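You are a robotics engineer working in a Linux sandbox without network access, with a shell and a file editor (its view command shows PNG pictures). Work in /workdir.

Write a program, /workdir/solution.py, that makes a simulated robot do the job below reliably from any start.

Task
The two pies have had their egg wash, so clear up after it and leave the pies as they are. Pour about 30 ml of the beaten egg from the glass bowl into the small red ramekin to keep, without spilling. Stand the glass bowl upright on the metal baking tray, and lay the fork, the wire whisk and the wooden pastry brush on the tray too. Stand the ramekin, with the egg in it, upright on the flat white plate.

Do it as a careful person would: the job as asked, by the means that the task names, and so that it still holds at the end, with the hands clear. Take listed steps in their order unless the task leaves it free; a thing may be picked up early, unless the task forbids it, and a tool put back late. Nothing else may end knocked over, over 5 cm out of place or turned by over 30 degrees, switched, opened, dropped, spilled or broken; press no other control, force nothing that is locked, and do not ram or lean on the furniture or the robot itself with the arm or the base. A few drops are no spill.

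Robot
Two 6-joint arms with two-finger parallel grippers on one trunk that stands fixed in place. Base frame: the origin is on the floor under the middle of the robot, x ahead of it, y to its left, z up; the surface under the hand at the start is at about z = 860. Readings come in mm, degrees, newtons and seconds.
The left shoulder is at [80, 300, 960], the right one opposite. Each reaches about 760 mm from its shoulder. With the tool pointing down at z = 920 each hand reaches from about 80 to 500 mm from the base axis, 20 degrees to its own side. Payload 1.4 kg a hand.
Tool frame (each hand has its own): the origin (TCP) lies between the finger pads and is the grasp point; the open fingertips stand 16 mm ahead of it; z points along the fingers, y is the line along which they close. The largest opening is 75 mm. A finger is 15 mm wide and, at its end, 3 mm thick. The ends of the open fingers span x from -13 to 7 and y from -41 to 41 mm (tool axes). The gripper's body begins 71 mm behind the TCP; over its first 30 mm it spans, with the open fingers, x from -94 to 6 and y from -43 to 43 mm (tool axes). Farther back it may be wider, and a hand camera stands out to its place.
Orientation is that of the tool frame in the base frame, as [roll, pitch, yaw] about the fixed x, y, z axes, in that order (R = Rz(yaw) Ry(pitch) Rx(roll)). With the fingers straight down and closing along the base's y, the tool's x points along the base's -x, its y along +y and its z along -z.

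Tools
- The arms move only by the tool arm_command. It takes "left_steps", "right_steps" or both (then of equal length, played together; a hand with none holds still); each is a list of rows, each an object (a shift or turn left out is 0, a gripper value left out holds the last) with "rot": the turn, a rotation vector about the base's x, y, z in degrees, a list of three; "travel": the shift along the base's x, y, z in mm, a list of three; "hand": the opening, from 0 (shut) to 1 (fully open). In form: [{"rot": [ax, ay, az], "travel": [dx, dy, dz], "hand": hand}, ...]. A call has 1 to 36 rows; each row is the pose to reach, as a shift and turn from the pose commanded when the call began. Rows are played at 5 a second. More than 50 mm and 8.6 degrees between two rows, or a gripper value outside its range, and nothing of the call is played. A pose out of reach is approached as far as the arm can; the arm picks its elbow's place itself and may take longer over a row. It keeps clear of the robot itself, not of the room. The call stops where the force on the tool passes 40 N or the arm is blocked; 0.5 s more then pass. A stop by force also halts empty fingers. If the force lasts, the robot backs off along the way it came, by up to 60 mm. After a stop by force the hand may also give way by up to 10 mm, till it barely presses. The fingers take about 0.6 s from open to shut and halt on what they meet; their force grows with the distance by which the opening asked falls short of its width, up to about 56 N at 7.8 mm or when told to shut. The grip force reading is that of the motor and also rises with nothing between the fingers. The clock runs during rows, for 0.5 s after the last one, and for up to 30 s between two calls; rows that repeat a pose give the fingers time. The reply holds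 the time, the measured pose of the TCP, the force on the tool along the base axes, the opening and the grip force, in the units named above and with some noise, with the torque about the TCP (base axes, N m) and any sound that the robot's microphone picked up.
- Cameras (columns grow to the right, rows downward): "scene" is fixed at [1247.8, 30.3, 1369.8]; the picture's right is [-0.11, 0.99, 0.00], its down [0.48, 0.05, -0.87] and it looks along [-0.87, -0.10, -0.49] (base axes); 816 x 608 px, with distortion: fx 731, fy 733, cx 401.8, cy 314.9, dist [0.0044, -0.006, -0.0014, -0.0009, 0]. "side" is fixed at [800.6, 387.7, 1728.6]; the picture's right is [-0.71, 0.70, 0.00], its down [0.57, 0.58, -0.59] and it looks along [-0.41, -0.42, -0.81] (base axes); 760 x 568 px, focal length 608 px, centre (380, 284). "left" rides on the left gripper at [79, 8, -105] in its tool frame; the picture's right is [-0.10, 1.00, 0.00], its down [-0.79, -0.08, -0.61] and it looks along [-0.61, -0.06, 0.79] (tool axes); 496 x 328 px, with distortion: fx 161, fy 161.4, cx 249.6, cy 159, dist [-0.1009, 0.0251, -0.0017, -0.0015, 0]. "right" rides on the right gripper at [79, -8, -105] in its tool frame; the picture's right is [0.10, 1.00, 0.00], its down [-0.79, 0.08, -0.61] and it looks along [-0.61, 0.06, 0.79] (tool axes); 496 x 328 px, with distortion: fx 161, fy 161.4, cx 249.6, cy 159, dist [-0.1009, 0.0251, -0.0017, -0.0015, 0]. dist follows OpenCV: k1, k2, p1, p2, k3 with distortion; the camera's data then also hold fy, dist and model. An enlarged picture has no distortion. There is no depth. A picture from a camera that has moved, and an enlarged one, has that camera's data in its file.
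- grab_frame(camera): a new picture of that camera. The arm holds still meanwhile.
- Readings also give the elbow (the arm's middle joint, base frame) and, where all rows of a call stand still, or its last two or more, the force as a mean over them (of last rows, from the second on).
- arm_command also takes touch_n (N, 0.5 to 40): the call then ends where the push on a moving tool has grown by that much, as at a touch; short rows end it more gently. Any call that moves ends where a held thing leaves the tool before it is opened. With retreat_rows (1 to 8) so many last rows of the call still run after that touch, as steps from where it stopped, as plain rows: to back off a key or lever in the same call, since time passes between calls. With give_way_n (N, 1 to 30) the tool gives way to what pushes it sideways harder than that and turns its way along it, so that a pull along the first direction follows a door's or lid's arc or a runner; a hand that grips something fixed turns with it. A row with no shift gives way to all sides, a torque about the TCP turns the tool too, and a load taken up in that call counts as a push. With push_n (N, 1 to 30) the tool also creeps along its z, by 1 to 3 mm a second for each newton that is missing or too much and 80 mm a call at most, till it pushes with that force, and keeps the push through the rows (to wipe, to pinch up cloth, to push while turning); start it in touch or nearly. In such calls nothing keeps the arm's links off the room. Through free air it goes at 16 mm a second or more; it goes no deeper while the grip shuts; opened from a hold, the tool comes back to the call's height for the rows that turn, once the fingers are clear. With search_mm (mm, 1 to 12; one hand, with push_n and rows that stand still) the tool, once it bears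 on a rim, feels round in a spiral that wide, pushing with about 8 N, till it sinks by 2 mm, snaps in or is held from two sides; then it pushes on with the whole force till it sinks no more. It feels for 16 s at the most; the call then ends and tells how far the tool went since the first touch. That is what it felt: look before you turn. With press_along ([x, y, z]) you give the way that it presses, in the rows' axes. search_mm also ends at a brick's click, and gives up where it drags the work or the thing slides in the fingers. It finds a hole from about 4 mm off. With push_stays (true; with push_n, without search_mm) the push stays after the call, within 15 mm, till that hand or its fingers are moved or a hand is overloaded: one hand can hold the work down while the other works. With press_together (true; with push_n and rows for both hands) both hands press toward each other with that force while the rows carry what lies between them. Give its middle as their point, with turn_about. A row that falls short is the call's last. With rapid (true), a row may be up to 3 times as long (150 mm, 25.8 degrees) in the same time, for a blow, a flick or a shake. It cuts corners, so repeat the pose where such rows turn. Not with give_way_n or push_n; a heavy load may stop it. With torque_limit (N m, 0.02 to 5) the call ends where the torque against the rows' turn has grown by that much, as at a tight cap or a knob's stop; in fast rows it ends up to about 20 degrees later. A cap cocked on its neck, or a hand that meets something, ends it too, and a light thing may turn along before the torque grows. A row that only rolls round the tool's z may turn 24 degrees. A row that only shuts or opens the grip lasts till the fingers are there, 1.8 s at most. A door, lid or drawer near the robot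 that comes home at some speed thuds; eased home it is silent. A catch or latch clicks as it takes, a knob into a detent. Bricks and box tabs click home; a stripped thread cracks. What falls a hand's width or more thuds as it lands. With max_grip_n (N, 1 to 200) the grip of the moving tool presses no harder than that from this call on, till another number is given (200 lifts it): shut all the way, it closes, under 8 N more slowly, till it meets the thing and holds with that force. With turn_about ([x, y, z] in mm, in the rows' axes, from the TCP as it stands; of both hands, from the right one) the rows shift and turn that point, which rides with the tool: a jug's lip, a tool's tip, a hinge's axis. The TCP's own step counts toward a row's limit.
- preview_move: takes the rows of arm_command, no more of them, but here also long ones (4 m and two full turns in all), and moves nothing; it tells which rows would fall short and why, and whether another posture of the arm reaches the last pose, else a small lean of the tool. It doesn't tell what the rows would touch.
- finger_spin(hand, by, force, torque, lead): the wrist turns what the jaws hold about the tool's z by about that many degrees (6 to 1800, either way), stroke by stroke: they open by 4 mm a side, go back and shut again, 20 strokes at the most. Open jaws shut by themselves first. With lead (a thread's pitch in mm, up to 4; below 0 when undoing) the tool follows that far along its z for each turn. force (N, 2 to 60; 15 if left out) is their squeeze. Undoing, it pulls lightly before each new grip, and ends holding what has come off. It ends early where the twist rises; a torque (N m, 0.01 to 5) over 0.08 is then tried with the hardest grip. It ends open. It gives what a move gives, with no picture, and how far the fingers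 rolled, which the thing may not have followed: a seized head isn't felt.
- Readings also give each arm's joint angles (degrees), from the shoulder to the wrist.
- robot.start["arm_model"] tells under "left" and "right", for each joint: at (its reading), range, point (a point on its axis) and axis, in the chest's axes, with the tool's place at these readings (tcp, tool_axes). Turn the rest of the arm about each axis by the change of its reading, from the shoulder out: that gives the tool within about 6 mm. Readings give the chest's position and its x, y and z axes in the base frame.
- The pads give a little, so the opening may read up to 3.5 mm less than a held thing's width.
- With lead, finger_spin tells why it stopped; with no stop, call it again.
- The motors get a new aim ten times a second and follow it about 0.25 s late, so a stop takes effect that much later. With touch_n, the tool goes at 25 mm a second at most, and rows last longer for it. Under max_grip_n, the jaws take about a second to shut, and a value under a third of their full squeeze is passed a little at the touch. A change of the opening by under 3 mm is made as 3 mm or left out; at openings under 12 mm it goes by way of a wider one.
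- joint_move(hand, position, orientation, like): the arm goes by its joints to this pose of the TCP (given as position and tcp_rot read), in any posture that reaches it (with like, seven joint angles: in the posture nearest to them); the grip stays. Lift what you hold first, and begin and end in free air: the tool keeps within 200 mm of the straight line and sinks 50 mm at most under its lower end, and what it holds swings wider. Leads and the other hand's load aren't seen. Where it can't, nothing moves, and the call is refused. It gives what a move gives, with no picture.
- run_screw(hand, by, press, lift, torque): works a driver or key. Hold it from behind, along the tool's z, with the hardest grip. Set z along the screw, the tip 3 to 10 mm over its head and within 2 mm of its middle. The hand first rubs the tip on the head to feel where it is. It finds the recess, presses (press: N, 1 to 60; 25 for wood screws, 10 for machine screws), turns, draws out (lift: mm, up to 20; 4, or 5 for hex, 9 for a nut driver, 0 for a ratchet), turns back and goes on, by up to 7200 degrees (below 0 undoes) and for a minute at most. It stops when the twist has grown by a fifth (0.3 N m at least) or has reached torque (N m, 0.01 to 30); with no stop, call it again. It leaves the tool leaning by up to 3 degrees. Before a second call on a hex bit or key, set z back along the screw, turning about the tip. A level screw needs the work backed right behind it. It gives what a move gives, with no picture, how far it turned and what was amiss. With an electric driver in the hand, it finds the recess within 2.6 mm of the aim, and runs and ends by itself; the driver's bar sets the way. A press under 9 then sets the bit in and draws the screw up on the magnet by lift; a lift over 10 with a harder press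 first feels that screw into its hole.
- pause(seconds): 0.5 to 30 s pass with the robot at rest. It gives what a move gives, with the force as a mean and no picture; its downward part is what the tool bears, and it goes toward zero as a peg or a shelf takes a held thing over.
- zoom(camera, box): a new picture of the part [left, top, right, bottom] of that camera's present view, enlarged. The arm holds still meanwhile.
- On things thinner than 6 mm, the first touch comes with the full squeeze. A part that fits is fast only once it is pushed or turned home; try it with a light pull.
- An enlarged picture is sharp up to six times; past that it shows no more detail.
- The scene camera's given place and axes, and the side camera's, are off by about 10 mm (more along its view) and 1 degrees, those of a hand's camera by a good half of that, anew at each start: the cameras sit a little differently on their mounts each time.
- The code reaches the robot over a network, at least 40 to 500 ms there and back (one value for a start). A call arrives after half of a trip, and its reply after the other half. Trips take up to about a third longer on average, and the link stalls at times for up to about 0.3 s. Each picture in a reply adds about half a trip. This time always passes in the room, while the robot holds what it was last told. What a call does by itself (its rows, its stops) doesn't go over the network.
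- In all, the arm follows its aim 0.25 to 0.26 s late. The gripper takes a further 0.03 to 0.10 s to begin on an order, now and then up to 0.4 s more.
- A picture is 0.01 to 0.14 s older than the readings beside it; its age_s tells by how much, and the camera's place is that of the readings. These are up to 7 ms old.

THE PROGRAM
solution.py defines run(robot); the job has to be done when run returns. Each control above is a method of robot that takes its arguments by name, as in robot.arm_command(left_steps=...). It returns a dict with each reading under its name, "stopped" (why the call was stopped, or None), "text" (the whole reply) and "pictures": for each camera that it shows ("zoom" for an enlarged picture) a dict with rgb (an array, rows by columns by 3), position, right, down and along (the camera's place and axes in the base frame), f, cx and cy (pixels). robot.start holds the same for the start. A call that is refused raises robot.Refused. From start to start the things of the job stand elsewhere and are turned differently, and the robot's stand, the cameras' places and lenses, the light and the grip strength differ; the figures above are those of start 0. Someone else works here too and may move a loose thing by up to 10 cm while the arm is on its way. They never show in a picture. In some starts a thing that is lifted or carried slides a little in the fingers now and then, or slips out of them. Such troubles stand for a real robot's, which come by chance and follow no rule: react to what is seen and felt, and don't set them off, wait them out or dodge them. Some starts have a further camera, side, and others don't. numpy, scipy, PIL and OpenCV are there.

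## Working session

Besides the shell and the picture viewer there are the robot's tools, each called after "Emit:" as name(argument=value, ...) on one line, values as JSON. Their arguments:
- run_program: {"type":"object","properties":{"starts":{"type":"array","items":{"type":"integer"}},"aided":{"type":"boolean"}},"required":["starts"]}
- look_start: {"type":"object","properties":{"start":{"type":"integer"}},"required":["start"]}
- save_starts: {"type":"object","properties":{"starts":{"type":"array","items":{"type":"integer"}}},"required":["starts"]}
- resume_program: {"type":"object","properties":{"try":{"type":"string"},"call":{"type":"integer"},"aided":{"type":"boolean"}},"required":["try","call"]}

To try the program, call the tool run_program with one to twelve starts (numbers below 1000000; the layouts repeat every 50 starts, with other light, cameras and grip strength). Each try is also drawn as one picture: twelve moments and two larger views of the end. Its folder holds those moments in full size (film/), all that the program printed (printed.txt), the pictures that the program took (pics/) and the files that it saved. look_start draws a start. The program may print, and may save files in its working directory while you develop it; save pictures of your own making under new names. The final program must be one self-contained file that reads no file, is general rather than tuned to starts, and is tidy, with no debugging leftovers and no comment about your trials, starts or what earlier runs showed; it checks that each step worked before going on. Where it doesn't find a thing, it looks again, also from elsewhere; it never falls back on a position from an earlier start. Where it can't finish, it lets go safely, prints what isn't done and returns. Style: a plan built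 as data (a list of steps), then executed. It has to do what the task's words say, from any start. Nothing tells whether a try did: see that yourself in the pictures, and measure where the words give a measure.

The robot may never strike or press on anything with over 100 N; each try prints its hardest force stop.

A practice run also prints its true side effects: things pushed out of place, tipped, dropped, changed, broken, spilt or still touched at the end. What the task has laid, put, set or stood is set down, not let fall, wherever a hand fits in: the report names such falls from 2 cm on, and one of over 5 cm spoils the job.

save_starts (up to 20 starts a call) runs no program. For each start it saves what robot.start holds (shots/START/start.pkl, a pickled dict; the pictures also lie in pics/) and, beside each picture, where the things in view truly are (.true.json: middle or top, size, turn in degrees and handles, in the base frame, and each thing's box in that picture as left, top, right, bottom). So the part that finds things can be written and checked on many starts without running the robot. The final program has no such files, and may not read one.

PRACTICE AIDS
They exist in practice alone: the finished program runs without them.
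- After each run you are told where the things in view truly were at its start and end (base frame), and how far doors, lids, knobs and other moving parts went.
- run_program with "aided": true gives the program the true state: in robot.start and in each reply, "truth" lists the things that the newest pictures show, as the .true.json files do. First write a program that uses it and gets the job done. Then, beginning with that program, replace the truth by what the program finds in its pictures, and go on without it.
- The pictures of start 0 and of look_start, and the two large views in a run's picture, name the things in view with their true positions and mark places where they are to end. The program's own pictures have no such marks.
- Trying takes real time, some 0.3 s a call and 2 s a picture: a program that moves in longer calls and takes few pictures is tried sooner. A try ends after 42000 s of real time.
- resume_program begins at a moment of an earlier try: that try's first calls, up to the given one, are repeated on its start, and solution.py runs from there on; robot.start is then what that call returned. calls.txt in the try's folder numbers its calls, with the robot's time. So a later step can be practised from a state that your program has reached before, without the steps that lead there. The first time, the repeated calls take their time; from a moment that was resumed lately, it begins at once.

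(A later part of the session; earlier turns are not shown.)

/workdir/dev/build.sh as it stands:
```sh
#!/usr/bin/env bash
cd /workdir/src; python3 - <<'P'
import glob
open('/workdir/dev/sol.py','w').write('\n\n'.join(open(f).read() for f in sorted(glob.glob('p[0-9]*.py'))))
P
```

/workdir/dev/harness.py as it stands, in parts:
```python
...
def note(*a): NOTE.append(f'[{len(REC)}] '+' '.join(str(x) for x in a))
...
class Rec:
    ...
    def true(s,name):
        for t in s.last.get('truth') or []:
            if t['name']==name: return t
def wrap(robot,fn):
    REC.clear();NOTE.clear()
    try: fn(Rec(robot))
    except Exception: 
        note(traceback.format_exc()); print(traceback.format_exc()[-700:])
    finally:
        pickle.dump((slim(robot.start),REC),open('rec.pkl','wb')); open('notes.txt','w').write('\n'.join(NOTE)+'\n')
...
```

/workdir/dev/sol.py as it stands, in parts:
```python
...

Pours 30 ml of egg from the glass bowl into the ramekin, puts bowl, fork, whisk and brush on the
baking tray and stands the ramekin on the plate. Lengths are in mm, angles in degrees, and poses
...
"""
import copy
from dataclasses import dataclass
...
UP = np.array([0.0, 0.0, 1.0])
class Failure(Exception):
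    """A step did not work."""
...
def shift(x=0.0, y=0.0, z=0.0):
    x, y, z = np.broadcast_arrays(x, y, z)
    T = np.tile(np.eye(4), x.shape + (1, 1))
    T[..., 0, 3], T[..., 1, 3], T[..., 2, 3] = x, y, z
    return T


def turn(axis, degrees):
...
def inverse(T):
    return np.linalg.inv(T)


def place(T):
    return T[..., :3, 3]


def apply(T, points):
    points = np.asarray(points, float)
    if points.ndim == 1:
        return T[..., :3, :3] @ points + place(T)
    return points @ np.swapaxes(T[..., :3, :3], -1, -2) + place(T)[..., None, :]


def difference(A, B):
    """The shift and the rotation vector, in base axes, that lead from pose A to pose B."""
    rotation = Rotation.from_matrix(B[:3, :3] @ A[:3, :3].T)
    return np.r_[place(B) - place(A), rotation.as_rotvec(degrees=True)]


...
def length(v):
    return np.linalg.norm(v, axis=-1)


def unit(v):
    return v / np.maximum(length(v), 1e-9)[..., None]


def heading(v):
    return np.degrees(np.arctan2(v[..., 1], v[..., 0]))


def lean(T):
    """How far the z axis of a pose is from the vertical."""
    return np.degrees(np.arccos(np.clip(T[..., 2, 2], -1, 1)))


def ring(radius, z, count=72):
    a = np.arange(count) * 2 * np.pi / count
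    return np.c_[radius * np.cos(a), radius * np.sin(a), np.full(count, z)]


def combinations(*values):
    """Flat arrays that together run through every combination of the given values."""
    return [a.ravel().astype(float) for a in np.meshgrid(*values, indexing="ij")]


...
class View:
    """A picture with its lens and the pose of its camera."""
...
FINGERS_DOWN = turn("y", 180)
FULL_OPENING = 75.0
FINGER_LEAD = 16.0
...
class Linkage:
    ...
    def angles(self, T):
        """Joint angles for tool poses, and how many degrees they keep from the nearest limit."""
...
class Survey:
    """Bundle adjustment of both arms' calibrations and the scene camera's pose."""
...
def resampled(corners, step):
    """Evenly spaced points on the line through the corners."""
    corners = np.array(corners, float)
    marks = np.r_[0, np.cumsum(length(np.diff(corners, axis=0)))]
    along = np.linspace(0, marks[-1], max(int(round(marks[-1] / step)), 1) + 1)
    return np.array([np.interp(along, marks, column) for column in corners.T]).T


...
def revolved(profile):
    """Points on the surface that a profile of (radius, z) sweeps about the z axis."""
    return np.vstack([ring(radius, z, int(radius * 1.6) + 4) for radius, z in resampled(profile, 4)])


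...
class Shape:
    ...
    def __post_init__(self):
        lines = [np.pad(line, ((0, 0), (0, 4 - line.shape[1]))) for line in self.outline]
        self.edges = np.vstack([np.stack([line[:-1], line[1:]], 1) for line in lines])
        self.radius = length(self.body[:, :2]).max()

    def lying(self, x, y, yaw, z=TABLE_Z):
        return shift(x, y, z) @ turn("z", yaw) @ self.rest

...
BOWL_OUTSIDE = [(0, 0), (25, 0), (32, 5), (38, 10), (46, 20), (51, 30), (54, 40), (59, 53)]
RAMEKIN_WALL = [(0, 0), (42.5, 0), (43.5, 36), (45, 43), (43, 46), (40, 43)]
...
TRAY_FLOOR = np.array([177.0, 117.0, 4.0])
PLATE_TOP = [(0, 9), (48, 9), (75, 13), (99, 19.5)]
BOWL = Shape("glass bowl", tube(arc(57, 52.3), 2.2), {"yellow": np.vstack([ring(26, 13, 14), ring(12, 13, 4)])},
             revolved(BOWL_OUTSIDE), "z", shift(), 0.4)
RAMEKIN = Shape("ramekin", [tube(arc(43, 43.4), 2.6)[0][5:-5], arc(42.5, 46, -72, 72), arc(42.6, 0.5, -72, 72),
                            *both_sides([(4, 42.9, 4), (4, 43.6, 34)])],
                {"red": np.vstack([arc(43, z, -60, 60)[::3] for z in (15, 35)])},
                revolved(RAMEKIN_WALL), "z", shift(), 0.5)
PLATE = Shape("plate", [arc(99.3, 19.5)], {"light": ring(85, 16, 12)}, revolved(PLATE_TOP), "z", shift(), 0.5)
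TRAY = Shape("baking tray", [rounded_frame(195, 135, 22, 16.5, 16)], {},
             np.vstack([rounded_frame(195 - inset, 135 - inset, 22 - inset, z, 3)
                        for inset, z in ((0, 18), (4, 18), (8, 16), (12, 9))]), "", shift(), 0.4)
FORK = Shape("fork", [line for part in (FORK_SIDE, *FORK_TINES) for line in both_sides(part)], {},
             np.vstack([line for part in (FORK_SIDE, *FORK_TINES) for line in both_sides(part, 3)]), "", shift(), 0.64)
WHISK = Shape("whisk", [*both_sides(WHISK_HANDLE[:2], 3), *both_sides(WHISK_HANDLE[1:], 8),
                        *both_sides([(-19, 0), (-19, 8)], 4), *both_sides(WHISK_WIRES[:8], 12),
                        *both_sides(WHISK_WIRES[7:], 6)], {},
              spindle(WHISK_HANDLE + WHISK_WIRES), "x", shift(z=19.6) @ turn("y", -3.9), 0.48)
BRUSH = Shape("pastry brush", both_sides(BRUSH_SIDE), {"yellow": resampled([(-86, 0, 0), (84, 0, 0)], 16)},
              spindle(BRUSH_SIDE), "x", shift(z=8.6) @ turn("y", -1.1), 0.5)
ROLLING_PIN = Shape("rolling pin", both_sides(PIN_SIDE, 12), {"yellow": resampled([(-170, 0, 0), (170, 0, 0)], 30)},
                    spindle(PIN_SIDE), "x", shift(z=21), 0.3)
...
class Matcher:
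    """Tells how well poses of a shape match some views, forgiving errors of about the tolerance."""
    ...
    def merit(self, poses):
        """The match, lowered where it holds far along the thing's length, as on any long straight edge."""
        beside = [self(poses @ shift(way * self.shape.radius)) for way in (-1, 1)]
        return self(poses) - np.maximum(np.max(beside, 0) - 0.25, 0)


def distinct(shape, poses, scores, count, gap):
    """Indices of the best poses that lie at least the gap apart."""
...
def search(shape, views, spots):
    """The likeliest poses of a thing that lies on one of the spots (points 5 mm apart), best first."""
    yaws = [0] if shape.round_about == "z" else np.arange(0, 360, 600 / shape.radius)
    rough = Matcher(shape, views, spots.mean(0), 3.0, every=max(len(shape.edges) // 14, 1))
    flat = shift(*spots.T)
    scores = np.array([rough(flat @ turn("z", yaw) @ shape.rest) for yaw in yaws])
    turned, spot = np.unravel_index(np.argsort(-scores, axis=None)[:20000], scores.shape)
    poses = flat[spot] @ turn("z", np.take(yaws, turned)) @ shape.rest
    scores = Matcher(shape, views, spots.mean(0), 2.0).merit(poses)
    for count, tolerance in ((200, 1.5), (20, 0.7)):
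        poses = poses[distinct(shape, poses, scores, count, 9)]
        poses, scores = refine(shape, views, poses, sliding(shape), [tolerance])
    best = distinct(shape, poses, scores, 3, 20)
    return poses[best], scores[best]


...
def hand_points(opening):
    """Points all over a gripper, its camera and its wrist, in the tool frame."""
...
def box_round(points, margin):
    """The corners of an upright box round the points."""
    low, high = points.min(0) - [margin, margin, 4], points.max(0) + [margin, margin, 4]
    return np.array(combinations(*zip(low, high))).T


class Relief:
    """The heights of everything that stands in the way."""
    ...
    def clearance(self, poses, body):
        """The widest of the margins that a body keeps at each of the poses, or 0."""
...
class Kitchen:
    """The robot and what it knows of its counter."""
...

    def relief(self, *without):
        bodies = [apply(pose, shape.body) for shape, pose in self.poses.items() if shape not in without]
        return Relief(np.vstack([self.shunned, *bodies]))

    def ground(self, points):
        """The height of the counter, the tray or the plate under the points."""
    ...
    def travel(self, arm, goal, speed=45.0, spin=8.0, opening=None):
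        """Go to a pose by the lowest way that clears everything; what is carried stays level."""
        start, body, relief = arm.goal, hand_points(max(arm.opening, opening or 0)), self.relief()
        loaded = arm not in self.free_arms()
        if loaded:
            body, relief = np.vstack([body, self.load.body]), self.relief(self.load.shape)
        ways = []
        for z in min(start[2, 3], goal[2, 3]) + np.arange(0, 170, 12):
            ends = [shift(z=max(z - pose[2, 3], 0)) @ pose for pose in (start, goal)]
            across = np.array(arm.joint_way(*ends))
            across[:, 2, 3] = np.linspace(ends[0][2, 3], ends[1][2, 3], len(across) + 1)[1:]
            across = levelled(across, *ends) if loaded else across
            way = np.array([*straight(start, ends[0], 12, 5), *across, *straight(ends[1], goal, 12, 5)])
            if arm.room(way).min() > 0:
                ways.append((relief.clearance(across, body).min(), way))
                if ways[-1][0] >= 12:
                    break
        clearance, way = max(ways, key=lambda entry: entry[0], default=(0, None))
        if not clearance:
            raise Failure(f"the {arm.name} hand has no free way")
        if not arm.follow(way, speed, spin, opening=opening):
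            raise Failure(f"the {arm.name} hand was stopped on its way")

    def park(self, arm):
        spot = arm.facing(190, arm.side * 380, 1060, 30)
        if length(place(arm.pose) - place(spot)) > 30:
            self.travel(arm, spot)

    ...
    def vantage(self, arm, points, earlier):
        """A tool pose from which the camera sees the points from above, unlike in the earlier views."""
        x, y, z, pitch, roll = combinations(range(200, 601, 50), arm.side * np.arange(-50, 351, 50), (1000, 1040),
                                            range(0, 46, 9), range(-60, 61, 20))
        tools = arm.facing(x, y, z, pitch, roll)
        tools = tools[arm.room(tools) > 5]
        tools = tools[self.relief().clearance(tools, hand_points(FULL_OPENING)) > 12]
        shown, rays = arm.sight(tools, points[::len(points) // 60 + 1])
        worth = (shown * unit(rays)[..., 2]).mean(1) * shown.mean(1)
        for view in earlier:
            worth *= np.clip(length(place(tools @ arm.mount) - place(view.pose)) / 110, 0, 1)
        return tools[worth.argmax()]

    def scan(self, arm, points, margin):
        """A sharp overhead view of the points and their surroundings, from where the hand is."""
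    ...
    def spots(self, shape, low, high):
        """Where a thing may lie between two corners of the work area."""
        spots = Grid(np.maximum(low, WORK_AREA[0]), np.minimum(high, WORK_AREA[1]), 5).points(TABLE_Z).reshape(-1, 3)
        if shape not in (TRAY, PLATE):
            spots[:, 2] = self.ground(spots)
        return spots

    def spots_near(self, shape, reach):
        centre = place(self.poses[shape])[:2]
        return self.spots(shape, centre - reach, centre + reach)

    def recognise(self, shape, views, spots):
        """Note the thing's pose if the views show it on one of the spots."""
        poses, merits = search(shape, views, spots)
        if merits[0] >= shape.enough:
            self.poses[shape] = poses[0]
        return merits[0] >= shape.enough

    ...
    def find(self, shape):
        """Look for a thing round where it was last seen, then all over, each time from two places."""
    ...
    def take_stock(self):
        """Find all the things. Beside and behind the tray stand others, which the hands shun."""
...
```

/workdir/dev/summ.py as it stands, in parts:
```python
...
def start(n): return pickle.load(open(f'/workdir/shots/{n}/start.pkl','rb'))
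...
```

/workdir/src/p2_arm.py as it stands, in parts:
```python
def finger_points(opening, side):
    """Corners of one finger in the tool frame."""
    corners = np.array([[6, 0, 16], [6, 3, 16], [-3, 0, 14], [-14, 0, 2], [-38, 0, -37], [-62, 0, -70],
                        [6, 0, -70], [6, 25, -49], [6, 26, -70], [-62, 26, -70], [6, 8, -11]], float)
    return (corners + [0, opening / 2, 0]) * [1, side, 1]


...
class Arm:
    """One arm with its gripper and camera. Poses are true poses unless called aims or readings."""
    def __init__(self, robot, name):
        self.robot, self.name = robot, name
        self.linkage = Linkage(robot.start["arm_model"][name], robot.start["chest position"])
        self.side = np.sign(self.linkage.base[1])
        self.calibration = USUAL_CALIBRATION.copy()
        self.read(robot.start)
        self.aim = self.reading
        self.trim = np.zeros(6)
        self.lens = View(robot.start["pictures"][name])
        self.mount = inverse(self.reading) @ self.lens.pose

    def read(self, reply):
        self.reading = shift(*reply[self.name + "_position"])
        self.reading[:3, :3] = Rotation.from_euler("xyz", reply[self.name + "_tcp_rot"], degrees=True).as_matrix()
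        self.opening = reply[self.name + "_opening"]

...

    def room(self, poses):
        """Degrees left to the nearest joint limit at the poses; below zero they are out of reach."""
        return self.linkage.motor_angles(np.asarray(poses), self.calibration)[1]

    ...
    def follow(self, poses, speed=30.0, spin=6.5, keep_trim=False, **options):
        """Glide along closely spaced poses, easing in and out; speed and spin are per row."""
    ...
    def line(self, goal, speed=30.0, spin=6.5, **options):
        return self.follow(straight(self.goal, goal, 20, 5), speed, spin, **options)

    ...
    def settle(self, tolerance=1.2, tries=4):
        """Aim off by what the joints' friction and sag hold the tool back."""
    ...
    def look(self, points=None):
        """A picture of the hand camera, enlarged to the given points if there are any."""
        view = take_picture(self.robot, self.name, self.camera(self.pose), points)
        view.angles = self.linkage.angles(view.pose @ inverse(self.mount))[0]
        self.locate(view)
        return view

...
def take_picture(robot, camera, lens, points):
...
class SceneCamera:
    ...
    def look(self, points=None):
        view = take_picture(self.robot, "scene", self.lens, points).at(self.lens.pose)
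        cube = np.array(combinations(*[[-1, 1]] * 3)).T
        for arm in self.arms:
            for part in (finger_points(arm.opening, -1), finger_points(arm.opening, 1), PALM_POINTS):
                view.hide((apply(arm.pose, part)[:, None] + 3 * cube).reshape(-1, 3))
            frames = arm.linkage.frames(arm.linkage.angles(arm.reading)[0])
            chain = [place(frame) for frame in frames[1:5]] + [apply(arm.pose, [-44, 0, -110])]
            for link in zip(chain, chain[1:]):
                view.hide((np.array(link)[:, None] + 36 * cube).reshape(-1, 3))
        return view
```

```bash
cd /workdir; python3 - <<'E'
s=open('src/p4_find.py').read()
s=s.replace('''        self.radius = length(self.body[:, :2]).max()
''','''        self.radius = length(self.body[:, :2]).max()
        self.search_step = 5 if self.radius < 170 else 10
''')
s=s.replace('''spots (points 5 mm apart), best first."""
    yaws = [0] if shape.round_about == "z" else np.arange(0, 360, 600 / shape.radius)
    rough = Matcher(shape, views, spots.mean(0), 3.0, every=max(len(shape.edges) // 14, 1))''','''spots, best first, with their merits."""
    yaws = [0] if shape.round_about == "z" else np.arange(0, 360, 120 * shape.search_step / shape.radius)
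    rough = Matcher(shape, views, spots.mean(0), 0.6 * shape.search_step, every=min(len(shape.edges) // 14, len(yaws)))''')
s=s.replace("scores = Matcher(shape, views, spots.mean(0), 2.0).merit(poses)","scores = Matcher(shape, views, spots.mean(0), 0.4 * shape.search_step).merit(poses)")
s=s.replace("[:20000], scores.shape)","[:2000 + scores.size // 60], scores.shape)").replace("((200, 1.5), (20, 0.7))","((len(poses) // 100 + 10, 1.5), (12, 0.7))")
s=s.replace('turn("y", -3.9), 0.48)','turn("y", -3.9), 0.52)').replace('revolved(BOWL_OUTSIDE), "z", shift(), 0.4)','revolved(BOWL_OUTSIDE), "z", shift(), 0.35)').replace('revolved(RAMEKIN_WALL), "z", shift(), 0.5)','revolved(RAMEKIN_WALL), "z", shift(), 0.4)')
open('src/p4_find.py','w').write(s)
s=open('src/p5_kitchen.py').read()
s=s.replace('''    def relief(self, *without):
        bodies = [apply(pose, shape.body) for shape, pose in self.poses.items() if shape not in without]
        return Relief(np.vstack([self.shunned, *bodies]))
''','''    def relief(self, arm, *without):
        """What stands in this arm's way, the other arm included."""
        poses = {**self.poses, self.load.shape: self.load.pose} if self.load else self.poses
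        bodies = [apply(pose, shape.body) for shape, pose in poses.items() if shape not in without]
        other = self.other(arm)
        forearm = (resampled(other.joints()[1:], 20)[:, None] + ring(40, 40, 12)).reshape(-1, 3)
        return Relief(np.vstack([self.shunned, *bodies, apply(other.pose, hand_points(other.opening)), forearm]))
''')
s=s.replace("opening or 0)), self.relief()","opening or 0)), self.relief(arm)").replace("self.relief(self.load.shape)","self.relief(arm, self.load.shape)").replace("tools[self.relief().clearance(tools, hand_points(FULL_OPENING)) > 12]","tools[self.relief(arm).clearance(tools, hand_points(FULL_OPENING + 50)) > 12]")
open('src/p5_kitchen.py','w').write(s)
s=open('src/p2_arm.py').read()
s=s.replace('''    def room(self, poses):''','''    def joints(self):
        """Points along the arm from its shoulder to its gripper."""
        frames = self.linkage.frames(self.linkage.angles(self.reading)[0])
        return [place(frame) for frame in frames[1:5]] + [apply(self.pose, [-44, 0, -110])]

    def room(self, poses):''')
s=s.replace('''            frames = arm.linkage.frames(arm.linkage.angles(arm.reading)[0])
            chain = [place(frame) for frame in frames[1:5]] + [apply(arm.pose, [-44, 0, -110])]
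''','''            chain = arm.joints()
''')
open('src/p2_arm.py','w').write(s)
E
cat > src/p6_plan.py <<'E'
# ---------------------------------------------------------------------------------------------
# Choosing how to hold a thing and where to set it down
# ---------------------------------------------------------------------------------------------

@dataclass
class Grip:
    """The ways to hold a thing."""

    holds: np.ndarray   # tool poses in the thing's frame
    costs: np.ndarray   # how awkward each of them is
    opening: float      # of the fingers as they come down
    widths: tuple       # least and greatest opening with the thing between the fingers


def wall_grip(radius, height, flare, depth, sides):
    """One finger inside a vessel and one outside, leaning along its wall."""
    side, pitch = combinations(sides, range(30, 66, 5))
    ahead = depth * np.tan(np.radians(pitch)) / 2 - 5
    holds = (shift(0, side * radius, height) @ turn("x", -side * flare) @ shift(ahead, 0, -depth) @ turn("y", -pitch)
             @ FINGERS_DOWN @ shift(-2, 0, -FINGER_LEAD))
    return Grip(holds, ((pitch - 40) / 15) ** 2, 30, (1.5, 14))


def handle_grip(shape, point, opening, widths):
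    """The fingers on both sides of a point of a handle, their tips just above the counter."""
    flip, pitch = combinations((0, 180), range(-20, 46, 13))
    x, _, z = apply(shape.rest, point)
    tools = shift(x, 0, z) @ turn("z", flip) @ turn("y", -pitch) @ FINGERS_DOWN @ shift(2, 0, z - FINGER_LEAD - 4)
    return Grip(inverse(shape.rest) @ off_the_ground(tools, opening, 0), (pitch / 35) ** 2, opening, widths)


def off_the_ground(tools, opening, ground):
    """The tool poses, raised where the fingers would reach into the ground."""
    lowest = apply(tools, np.vstack([finger_points(opening, side) for side in (-1, 1)]))[..., 2].min(-1)
    return shift(z=np.maximum(ground + 0.5 - lowest, 0)) @ tools


def backed_off(tools, distance):
    """The tool poses drawn up and back along the fingers."""
    return shift(*np.moveaxis(distance * unit(UP - tools[..., :3, 2]), -1, 0)) @ tools


GRIPS = {BOWL: wall_grip(56, 54, 12, 22, [1]),
         RAMEKIN: wall_grip(42, 46, 0, 20, [1, -1]),
         FORK: handle_grip(FORK, [-30, 0, 8], 30, (2, 20)),
         WHISK: handle_grip(WHISK, [-55, 0, 0], 40, (14, 27)),
         BRUSH: handle_grip(BRUSH, [4, 0, 0], 32, (7, 23))}
HOVER = 70.0


@dataclass
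class Load:
    """A thing in a hand."""

    shape: Shape
    arm: Arm
    hold: np.ndarray

    @property
    def pose(self):
        return self.arm.pose @ inverse(self.hold)

    @property
    def body(self):
        return apply(inverse(self.hold), self.shape.body)

    def felt(self):
        least, greatest = GRIPS[self.shape].widths
        return least < self.arm.opening < greatest


@dataclass
class Transfer:
    """A way to take a thing from its pose at the start to its pose at the end."""

    cost: float
    load: Load
    start: np.ndarray
    end: np.ndarray


def effort(arm, relief, tools, opening, leeway):
    """The cost of tool poses, from their room to the joints' limits and to other things."""
    room = np.minimum(arm.room(tools), arm.room(backed_off(tools, leeway)))
    room = np.minimum(room, arm.room(shift(z=leeway / 2) @ tools) + 1)
    costs = np.where(room > 2, (np.maximum(14 - room, 0) / 7) ** 2, np.inf)
    costs[room > 2] += crowding(relief.clearance(tools[room > 2], hand_points(opening)))
    return costs


def crowding(clearance):
    return np.interp(clearance, (0, *Relief.MARGINS), (60, 6, 2, 0.5, 0))


def places_on_tray(kitchen, shape, arm):
    """Poses in which the thing lies wholly on the tray's floor, and their costs."""
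    tray, upright = kitchen.poses[TRAY], shape.round_about == "z"
    x, y, yaw = combinations(np.arange(-168, 169, 14), np.arange(-98, 99, 14), np.arange(0, 360, 15))
    poses = shape.lying(x, y, yaw, TRAY_FLOOR[2])
    body = shape.body[::len(shape.body) // 300 + 1]
    poses = tray @ poses[(np.abs(apply(poses, body)) < TRAY_FLOOR - 2 * (not upright))[..., :2].all((1, 2))]
    costs = crowding(kitchen.relief(arm, shape).clearance(poses, body))
    poses, costs = poses[costs < 50], costs[costs < 50]
    if upright:
        return poses, costs + length(place(poses) - arm.linkage.base) / 15
    rolls = np.array([0, -15, 15, -30, 30])
    return ((poses[:, None] @ turn("x", rolls)).reshape(-1, 4, 4),
            (costs[:, None] + (rolls / (25 if shape.round_about else 12)) ** 2).ravel())


def places_on_plate(kitchen, shape, arm):
    """Poses in which a vessel stands on the plate, from its middle toward the arm, and their costs."""
    centre = place(kitchen.poses[PLATE])
    off, yaw = combinations(np.arange(0, 53, 4), np.arange(0, 360, 10))
    foot = length(shape.body[shape.body[:, 2] < 1, :2]).max()
    outer, inner = (np.interp(np.abs(off + side * foot), *zip(*PLATE_TOP)) for side in (1, -1))
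    poses = (shift(*centre) @ turn("z", heading(arm.linkage.base - centre)) @ shift(off, 0, (outer + inner) / 2)
             @ turn("y", -np.degrees((outer - inner) / (2 * foot))) @ turn("z", yaw))
    return poses, (off / 12) ** 2


def transfers(kitchen, shape, support):
    """The ways to get a thing onto the support, the cheapest first."""
    grip, found = GRIPS[shape], []
    held = kitchen.load if kitchen.load and kitchen.load.shape is shape else None
    for arm in [held.arm] if held else kitchen.arms:
        relief = kitchen.relief(arm, shape)
        ends, end_costs = (places_on_tray if support is TRAY else places_on_plate)(kitchen, shape, arm)
        starts = kitchen.poses[shape] @ turn("z", np.arange(0, 360, 10 if shape.round_about == "z" else 360))
        for hold, hold_cost in [(held.hold, 0)] if held else zip(grip.holds, grip.costs):
            start_costs = np.zeros(1) if held else effort(arm, relief, starts @ hold, grip.opening, HOVER)
            if start_costs.min() < np.inf:
                tools = off_the_ground(ends @ hold, grip.opening, kitchen.ground(place(ends)))
                costs = hold_cost + start_costs.min() + end_costs + effort(arm, relief, tools, grip.opening, 40)
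                found += [Transfer(costs[i], Load(shape, arm, hold), starts[start_costs.argmin()], ends[i])
                          for i in np.flatnonzero(costs < np.inf)]
    if not found:
        raise Failure(f"no hand reaches both the {shape.name} and a free place on the {support.name}")
    return sorted(found, key=lambda transfer: transfer.cost)


def claim(transfer):
    """Discs (x, y, radius) that cover a laid utensil and the fingers beside it."""
    body = transfer.load.shape.body
    along = np.linspace(body[:, 0].min() + 5, body[:, 0].max() - 5, 14)
    widths = [np.abs(body[np.abs(body[:, 0] - x) < 6, 1]).max() for x in along]
    centres = apply(transfer.end, np.outer([*along, transfer.load.hold[0, 3]], [1, 0, 0]))
    return np.c_[centres[:, :2], [*widths, GRIPS[transfer.load.shape].opening / 2 + 6]]


def choose_transfer(kitchen, shape, support, later=()):
    """The best way to get a thing onto the support that leaves room for the utensils that come later."""
    if not later:
        return transfers(kitchen, shape, support)[0]
    choices = []
    for each in (shape, *later):
        ways = transfers(kitchen, each, support)
        ends, costs = np.array([way.end for way in ways]), np.array([way.cost for way in ways])
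        choices.append([ways[i] for i in distinct(each, ends, -costs, 120, 22)])
    claims = [np.array([claim(way) for way in ways]) for ways in choices]
    picks = np.ix_(*[range(len(ways)) for ways in choices])
    total = sum(np.array([way.cost for way in ways])[pick] for ways, pick in zip(choices, picks))
    for i, j in itertools.combinations(range(len(choices)), 2):
        a, b = claims[i][:, None, :, None], claims[j][None, :, None]
        gaps = (length(a[..., :2] - b[..., :2]) - a[..., 2] - b[..., 2]).min((2, 3))
        total = total + crowding(gaps - 3)[picks[i], picks[j]]
    return choices[0][np.unravel_index(total.argmin(), total.shape)[0]]
E
cat > src/p7_steps.py <<'E'
# ---------------------------------------------------------------------------------------------
# Picking up and setting down
# ---------------------------------------------------------------------------------------------

def pick_up(kitchen, shape, support, later=()):
    """Take a thing so that it can go onto the support. Returns the transfer that it has in mind."""
    grip = GRIPS[shape]
    for _ in range(5):
        for arm in kitchen.arms:
            kitchen.park(arm)
        transfer = choose_transfer(kitchen, shape, support, later)
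        arm, hold, expected = transfer.load.arm, transfer.load.hold, kitchen.poses[shape]
        kitchen.travel(arm, backed_off(transfer.start @ hold, HOVER), opening=FULL_OPENING)
        arm.settle()
        view = kitchen.scan(arm, apply(expected, shape.body), 40)
        if not kitchen.recognise(shape, [view], kitchen.spots_near(shape, 50)):
            kitchen.find(shape)
        elif length(apply(kitchen.poses[shape], shape.body) - apply(expected, shape.body)).max() < 15:
            break
    else:
        raise Failure(f"the {shape.name} could not be made out from close by")
    tool = kitchen.poses[shape] @ inverse(expected) @ transfer.start @ hold
    arm.line(backed_off(tool, HOVER - 15), speed=15, opening=grip.opening, keep_trim=True)
    arm.line(tool, speed=12, keep_trim=True)
    arm.settle(tries=3)
    arm.grip(0)
    kitchen.load = Load(shape, arm, hold)
    arm.line(shift(z=22) @ tool, speed=8)
    check_load(kitchen)
    return transfer


def check_load(kitchen):
    if not kitchen.load.felt():
        raise Failure(f"the {kitchen.load.shape.name} is not in the hand")


def set_down(kitchen, support, end):
    load = kitchen.load
    arm, grip = load.arm, GRIPS[load.shape]
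    tool = off_the_ground(end @ load.hold, arm.opening + 6, kitchen.ground(place(end)))
    kitchen.travel(arm, shift(z=20) @ tool, speed=20, spin=6)
    check_load(kitchen)
    arm.settle()
    arm.line(shift(z=-1) @ tool, speed=6, keep_trim=True)
    arm.settle(tolerance=2, tries=2)
    arm.grip(arm.opening + 9)
    arm.line(off_the_ground(tool, grip.opening, kitchen.ground(place(end)) + 2), opening=grip.opening, keep_trim=True)
    kitchen.poses[load.shape], kitchen.load = end, None
    arm.line(backed_off(tool, HOVER), speed=12)


def put(kitchen, shape, support, later=()):
    if kitchen.load:
        transfer = choose_transfer(kitchen, shape, support, later)
    else:
        transfer = pick_up(kitchen, shape, support, later)
    set_down(kitchen, support, transfer.end)


# ---------------------------------------------------------------------------------------------
# Pouring
# ---------------------------------------------------------------------------------------------

def pouring_pose(ramekin, yaw, tilt):
    """The bowl tilted away from the grip, with its lip low over the ramekin."""
    pose = turn("z", yaw) @ shift(0, -10) @ turn("x", tilt) @ shift(0, 57, -54)
    body = apply(pose, BOWL.body)
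    needed = np.interp(length(body[:, :2]), (25, 35, 60, 80), (44, 54, 54, 25))
    return shift(*place(ramekin)) @ shift(z=(needed - body[:, 2]).max()) @ pose
E
sed -i 's/^import copy$/import copy\nimport itertools/' src/p1_base.py; bash dev/build.sh
cat > dev/devrun.py <<'E'
"""dev-only instrumentation around sol"""
import sol,os,time
from sol import *; from harness import *
NAMES={BOWL:'glass bowl',RAMEKIN:'ramekin',PLATE:'side plate',TRAY:'baking tray',FORK:'fork',WHISK:'whisk',BRUSH:'pastry brush',ROLLING_PIN:'rolling pin'}
MID={BOWL:27.5,RAMEKIN:23,FORK:6}
K=[None];SAVE=[]
def key(robot): return '/workdir/cache/%.1f_%.1f.pkl'%tuple(robot.start['pictures']['scene']['position'][:2])
_cal=Kitchen.calibrate
def calibrate(k):
    K[0]=k;f=key(k.robot)
    if os.path.exists(f) and not os.path.exists('/workdir/cache/OFF'):
        c=pickle.load(open(f,'rb'));k.scene.lens.pose=c[2]
        for a,x in zip(k.arms,c): a.calibration=x;a.line(shift(z=100)@a.pose,speed=15);k.park(a)
    else:
        _cal(k);pickle.dump([a.calibration for a in k.arms]+[k.scene.lens.pose],open(f,'wb'))
Kitchen.calibrate=calibrate
_solve=Survey.solve
def solve(s):
    c=_solve(s);note('survey',c);return c
Survey.solve=solve
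def lite(v):
    v=copy.copy(v);v.rgb=np.clip(v.rgb+.5,0,255).astype(np.uint8) if v.rgb.dtype!=np.uint8 else v.rgb;v.clear=v.clear.copy();return v
_search=sol.search
def search(shape,views,spots):
    t=time.time();P,m=_search(shape,views,spots);tr=K[0].robot.true(NAMES[shape])
    note('search',shape.name,len(views),len(spots),m.round(2).tolist(),'' if m[0]>=shape.enough else 'LOW',place(P[0]),round(heading(P[0][:3,0])),'err',tr and (place(P[0])-tr['centre'])[:2],'%.0fs'%(time.time()-t))
    SAVE.append(('search',len(REC),shape.name,[lite(v) for v in views],spots[[0,-1]],P,m,tr));return P,m
sol.search=search
def state(tag):
    k=K[0];l=k.load
    if l:
        tr=k.robot.true(NAMES[l.shape]);P=l.pose
        note('  ',tag,l.shape.name,'open',l.arm.opening,'lag',difference(l.arm.goal,l.arm.pose)[:3],'F',k.robot.last.get(l.arm.name+'_force'),'lean %.0f'%lean(P),
             tr and ('err',(apply(P,[0,0,MID.get(l.shape,0)])-tr['centre']).round().tolist(),'tilt',tr['tilt'],'z',tr['centre'][2]))
_play=Arm.play
def play(a,aims,opening=None,**o):
    r=_play(a,aims,opening,**o)
    if K[0] and K[0].load and K[0].load.arm is a and len(aims)>2: state('move%d'%len(aims))
    return r
Arm.play=play
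_choose=sol.choose_transfer
def choose(k,shape,*a):
    t=time.time();r=_choose(k,shape,*a);T=r.end@r.load.hold
    note('choose',shape.name,r.load.arm.name,'cost %.1f'%r.cost,'lean %.0f/%.0f'%(180-lean(r.start@r.load.hold),180-lean(T)),'end',place(r.end),round(heading(r.end[:3,0])),'room %.0f'%r.load.arm.room(T),'%.0fs'%(time.time()-t));return r
sol.choose_transfer=choose
def go(robot,fn):
    SAVE.clear()
    try: wrap(robot,fn)
    finally: pickle.dump(SAVE,open('save.pkl','wb'))
E
cat > dev/exp_all.py <<'E'
from devrun import *
def main(robot):
    k=Kitchen(robot);k.calibrate();k.take_stock()
    side=View(robot.start['pictures']['side']) if 'side' in robot.start['pictures'] else None
    sol.pick_up(k,BOWL,TRAY);l=k.load;a=l.arm;o=k.other(a);R=k.poses[RAMEKIN]
    yaw=heading(place(R)-a.linkage.base)+10
    def shots(tag):
        b=box_round(apply(l.pose,BOWL.body),8);r=box_round(apply(R,RAMEKIN.body),2)
        SAVE.append(('pour',tag,R,l.pose,[a.look(r),o.look(r),k.scene.look(r)],[a.look(b),o.look(b),k.scene.look(b)],robot.true('glass bowl'),robot.true('ramekin'),side and [take_picture(robot,'side',side,p) for p in (r,b)]))
    k.travel(a,pouring_pose(R,yaw,0)@l.hold,20,6)
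    k.travel(o,k.vantage(o,apply(R,RAMEKIN.body),()));note('observer',place(o.pose))
    shots(0)
    for t in (30,39,43,47,51,55,59,63):
        a.follow([pouring_pose(R,yaw,x)@l.hold for x in np.linspace(0,t-8,12)],15,4)
        a.follow([pouring_pose(R,yaw,x)@l.hold for x in np.linspace(t-8,t,3)],15,1)
        k.scene.look(box_round(apply(R,RAMEKIN.body),15));a.settle();robot.pause(seconds=2);shots(t)
        a.follow([pouring_pose(R,yaw,x)@l.hold for x in np.linspace(t,0,12)],15,4)
        if t>40:
            a.line(shift(0,45)@a.goal,10);robot.pause(seconds=2);shots(-t);a.line(pouring_pose(R,yaw,0)@l.hold,10)
    k.park(o)
    put(k,BOWL,TRAY);put(k,FORK,TRAY,(WHISK,BRUSH));put(k,WHISK,TRAY,(BRUSH,));put(k,BRUSH,TRAY);put(k,RAMEKIN,PLATE)
    for a in k.arms:k.park(a)
E
cat > solution.py <<'E'
import sys; sys.path.insert(0,'/workdir/dev')
import devrun, exp_all as m
def run(robot): devrun.go(robot,m.main)
E
cd dev; python3 -c "
import exp_all,pickle
from summ import start
for n in (0,2,3,5,8,11,24,41):
    arms,hv,scene,sv,full,out=pickle.load(open(f'../runs/010_start{n}/tiles.pkl','rb'))
    pickle.dump([a.calibration for a in arms]+[scene.lens.pose],open('/workdir/cache/%.1f_%.1f.pkl'%tuple(start(n)['pictures']['scene']['position'][:2]),'wb'))
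"
```

```text
(no output)
```

Emit:
run_program(starts=[0], aided=true)

```text
start 0: the program ran to its end; ended at 81 s after 36 calls; force stops 0; side effects: egg bowl is still touched; picture: runs/011_start0/film.png
truly, at the start (base frame, mm): glass bowl middle [421.0, 217.0, 887.0], turned 90.0 degrees; ramekin middle [530.0, 120.0, 883.0], turned 90.0 degrees; baking sheet top [580.0, -150.0, 864.0], turned 90.0 degrees; fork middle [320.0, -127.0, 866.0], turned 83.0 degrees; whisk middle [390.0, -150.0, 887.0], turned 90.0 degrees; pastry brush middle [321.0, 101.0, 869.0], turned -87.0 degrees; side plate middle [700.0, 160.0, 870.0], turned 90.0 degrees; flour bag middle [577.0, -421.0, 946.0], turned 134.0 degrees; rolling pin middle [609.0, 330.0, 881.0], turned -15.0 degrees; baking tray middle [580.0, -150.0, 869.0], turned 90.0 degrees; dough ball middle [538.0, -533.0, 884.0]; pastry trimmings middle [662.0, -506.0, 876.0]
truly, at the end (base frame, mm): glass bowl middle [476.0, 150.0, 935.0], turned 59.0 degrees; ramekin middle [531.0, 120.0, 883.0], turned 90.0 degrees; baking sheet top [580.0, -150.0, 864.0], turned 90.0 degrees; fork middle [320.0, -127.0, 866.0], turned 83.0 degrees; whisk middle [390.0, -150.0, 887.0], turned 90.0 degrees; pastry brush middle [321.0, 101.0, 869.0], turned -87.0 degrees; side plate middle [700.0, 160.0, 870.0], turned 90.0 degrees; rolling pin middle [609.0, 330.0, 881.0], turned -15.0 degrees; baking tray middle [580.0, -150.0, 869.0], turned 90.0 degrees; meat pie middle [820.0, -70.0, 881.0], turned 90.0 degrees
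Traceback (most recent call last):
  File "/workdir/dev/harness.py", line 28, in wrap
    try: fn(Rec(robot))
         ~~^^^^^^^^^^^^
  File "/workdir/dev/exp_all.py", line 11, in main
    k.travel(o,k.vantage(o,apply(R,RAMEKIN.body),()));note('observer',place(o.pose))
    ~~~~~~~~^^^^^^^^^^^^^^^^^^^^^^^^^^^^^^^^^^^^^^^^^
  File "/workdir/dev/sol.py", line 980, in travel
    raise Failure(f"the {arm.name} hand was stopped on its way")
sol.Failure: the left hand was stopped on its way
```

```bash
cd /workdir; cut -c1-170 runs/011_start0/notes.txt | awk '!/glass bowl open/ || (++c<5)' | tail -70
```

```text
[20] search baking tray 3 23808 [0.55, 0.54, 0.44]  [ 575.7 -143.6  860. ] 90 err [-4.3  6.4] 16s
[20] search plate 3 23808 [0.68, 0.33, 0.28]  [695.3 167.9 860. ] 0 err [-4.7  7.9] 1s
[20] search ramekin 3 23808 [0.61, 0.18, 0.18]  [524.5 126.  860. ] 0 err [-5.5  6. ] 2s
[20] search rolling pin 3 23808 [0.48, 0.48, 0.46]  [597.6 338.4 881. ] -14 err None 14s
[20] search glass bowl 2 11160 [0.62, 0.26, 0.21]  [415.6 222.8 860. ] 0 err [-5.4  5.8] 1s
[20] search pastry brush 2 11160 [0.81, 0.57, 0.53]  [315.4 107.8 868.6] -86 err [-5.6  6.8] 5s
[20] search whisk 2 11160 [0.57, 0.43, 0.36]  [ 387.4 -142.4  879.6] 91 err [-2.6  7.6] 6s
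[20] search fork 2 11160 [0.71, 0.57, 0.56]  [ 316.3 -118.9  860. ] 82 err [-3.7  8.1] 4s
[21] choose glass bowl right cost 31.5 lean 41/41 end [ 520.6 -256.   864. ] -30 room 27 1s
[27] search glass bowl 1 400 [0.44]  [413.9 220.9 860. ] 0 err [-7.1  3.9] 0s
[34]    move6 glass bowl open 4.9 lag [ -3.5  -8.4 -14.5] F [-3.5, -6.8, -4.1] lean 3 ('err', [-1.0, 6.0, -3.0], 'tilt', 3, 'z', 897.0)
[35]    move9 glass bowl open 4.9 lag [-8.4 -0.7 -7.8] F [-5.3, -7.5, -4.1] lean 2 ('err', [3.0, 5.0, -2.0], 'tilt', 3, 'z', 935.0)
[36] !! arm_command None ['left hand out of reach, approached as far as the arm can: row 17 (row 17: the arm would meet the other arm; short by 21.0 mm and 3.0 degrees)']
[36] Traceback (most recent call last):
  File "/workdir/dev/harness.py", line 28, in wrap
    try: fn(Rec(robot))
         ~~^^^^^^^^^^^^
  File "/workdir/dev/exp_all.py", line 11, in main
    k.travel(o,k.vantage(o,apply(R,RAMEKIN.body),()));note('observer',place(o.pose))
    ~~~~~~~~^^^^^^^^^^^^^^^^^^^^^^^^^^^^^^^^^^^^^^^^^
  File "/workdir/dev/sol.py", line 980, in travel
    raise Failure(f"the {arm.name} hand was stopped on its way")
sol.Failure: the left hand was stopped on its way
```

```bash
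cd /workdir && ls && ls src dev runs | head -100 && cat dev/build.sh && wc -l src/*
```

```text
cache
dev
pics
runs
shots
solution.py
src
start0
view
dev:
__pycache__
build.sh
devrun.py
dv.py
exp_all.py
exp_model.py
exp_pour.py
exp_survey.py
exp_tiles.py
fitmodel.py
gt.py
gtposes.pkl
harness.py
kin.py
lib.py
map.pkl
mkmap.py
mont.py
reach.py
s2.py
sol.py
summ.py
t_avg.py
t_bowl.py
t_bowl2.py
t_find.py
t_find2.py
t_find3.py
t_level.py
t_rect.py
test_calib.py
tips.py
vis.py

runs:
004_start0
005_start0
006_start0
006_start1
006_start16
007_start0
007_start1
007_start16
007_start24
007_start41
007_start8
008_start0
009_start0
010_start0
010_start11
010_start2
010_start24
010_start3
010_start41
010_start5
010_start8
011_start0

src:
p1_base.py
p2_arm.py
p3_calib.py
p4_find.py
p5_kitchen.py
p6_plan.py
p7_steps.py
#!/usr/bin/env bash
cd /workdir/src; python3 - <<'P'
import glob
open('/workdir/dev/sol.py','w').write('\n\n'.join(open(f).read() for f in sorted(glob.glob('p[0-9]*.py'))))
P
  309 src/p1_base.py
  173 src/p2_arm.py
  158 src/p3_calib.py
  219 src/p4_find.py
  246 src/p5_kitchen.py
  167 src/p6_plan.py
   70 src/p7_steps.py
 1342 total
```

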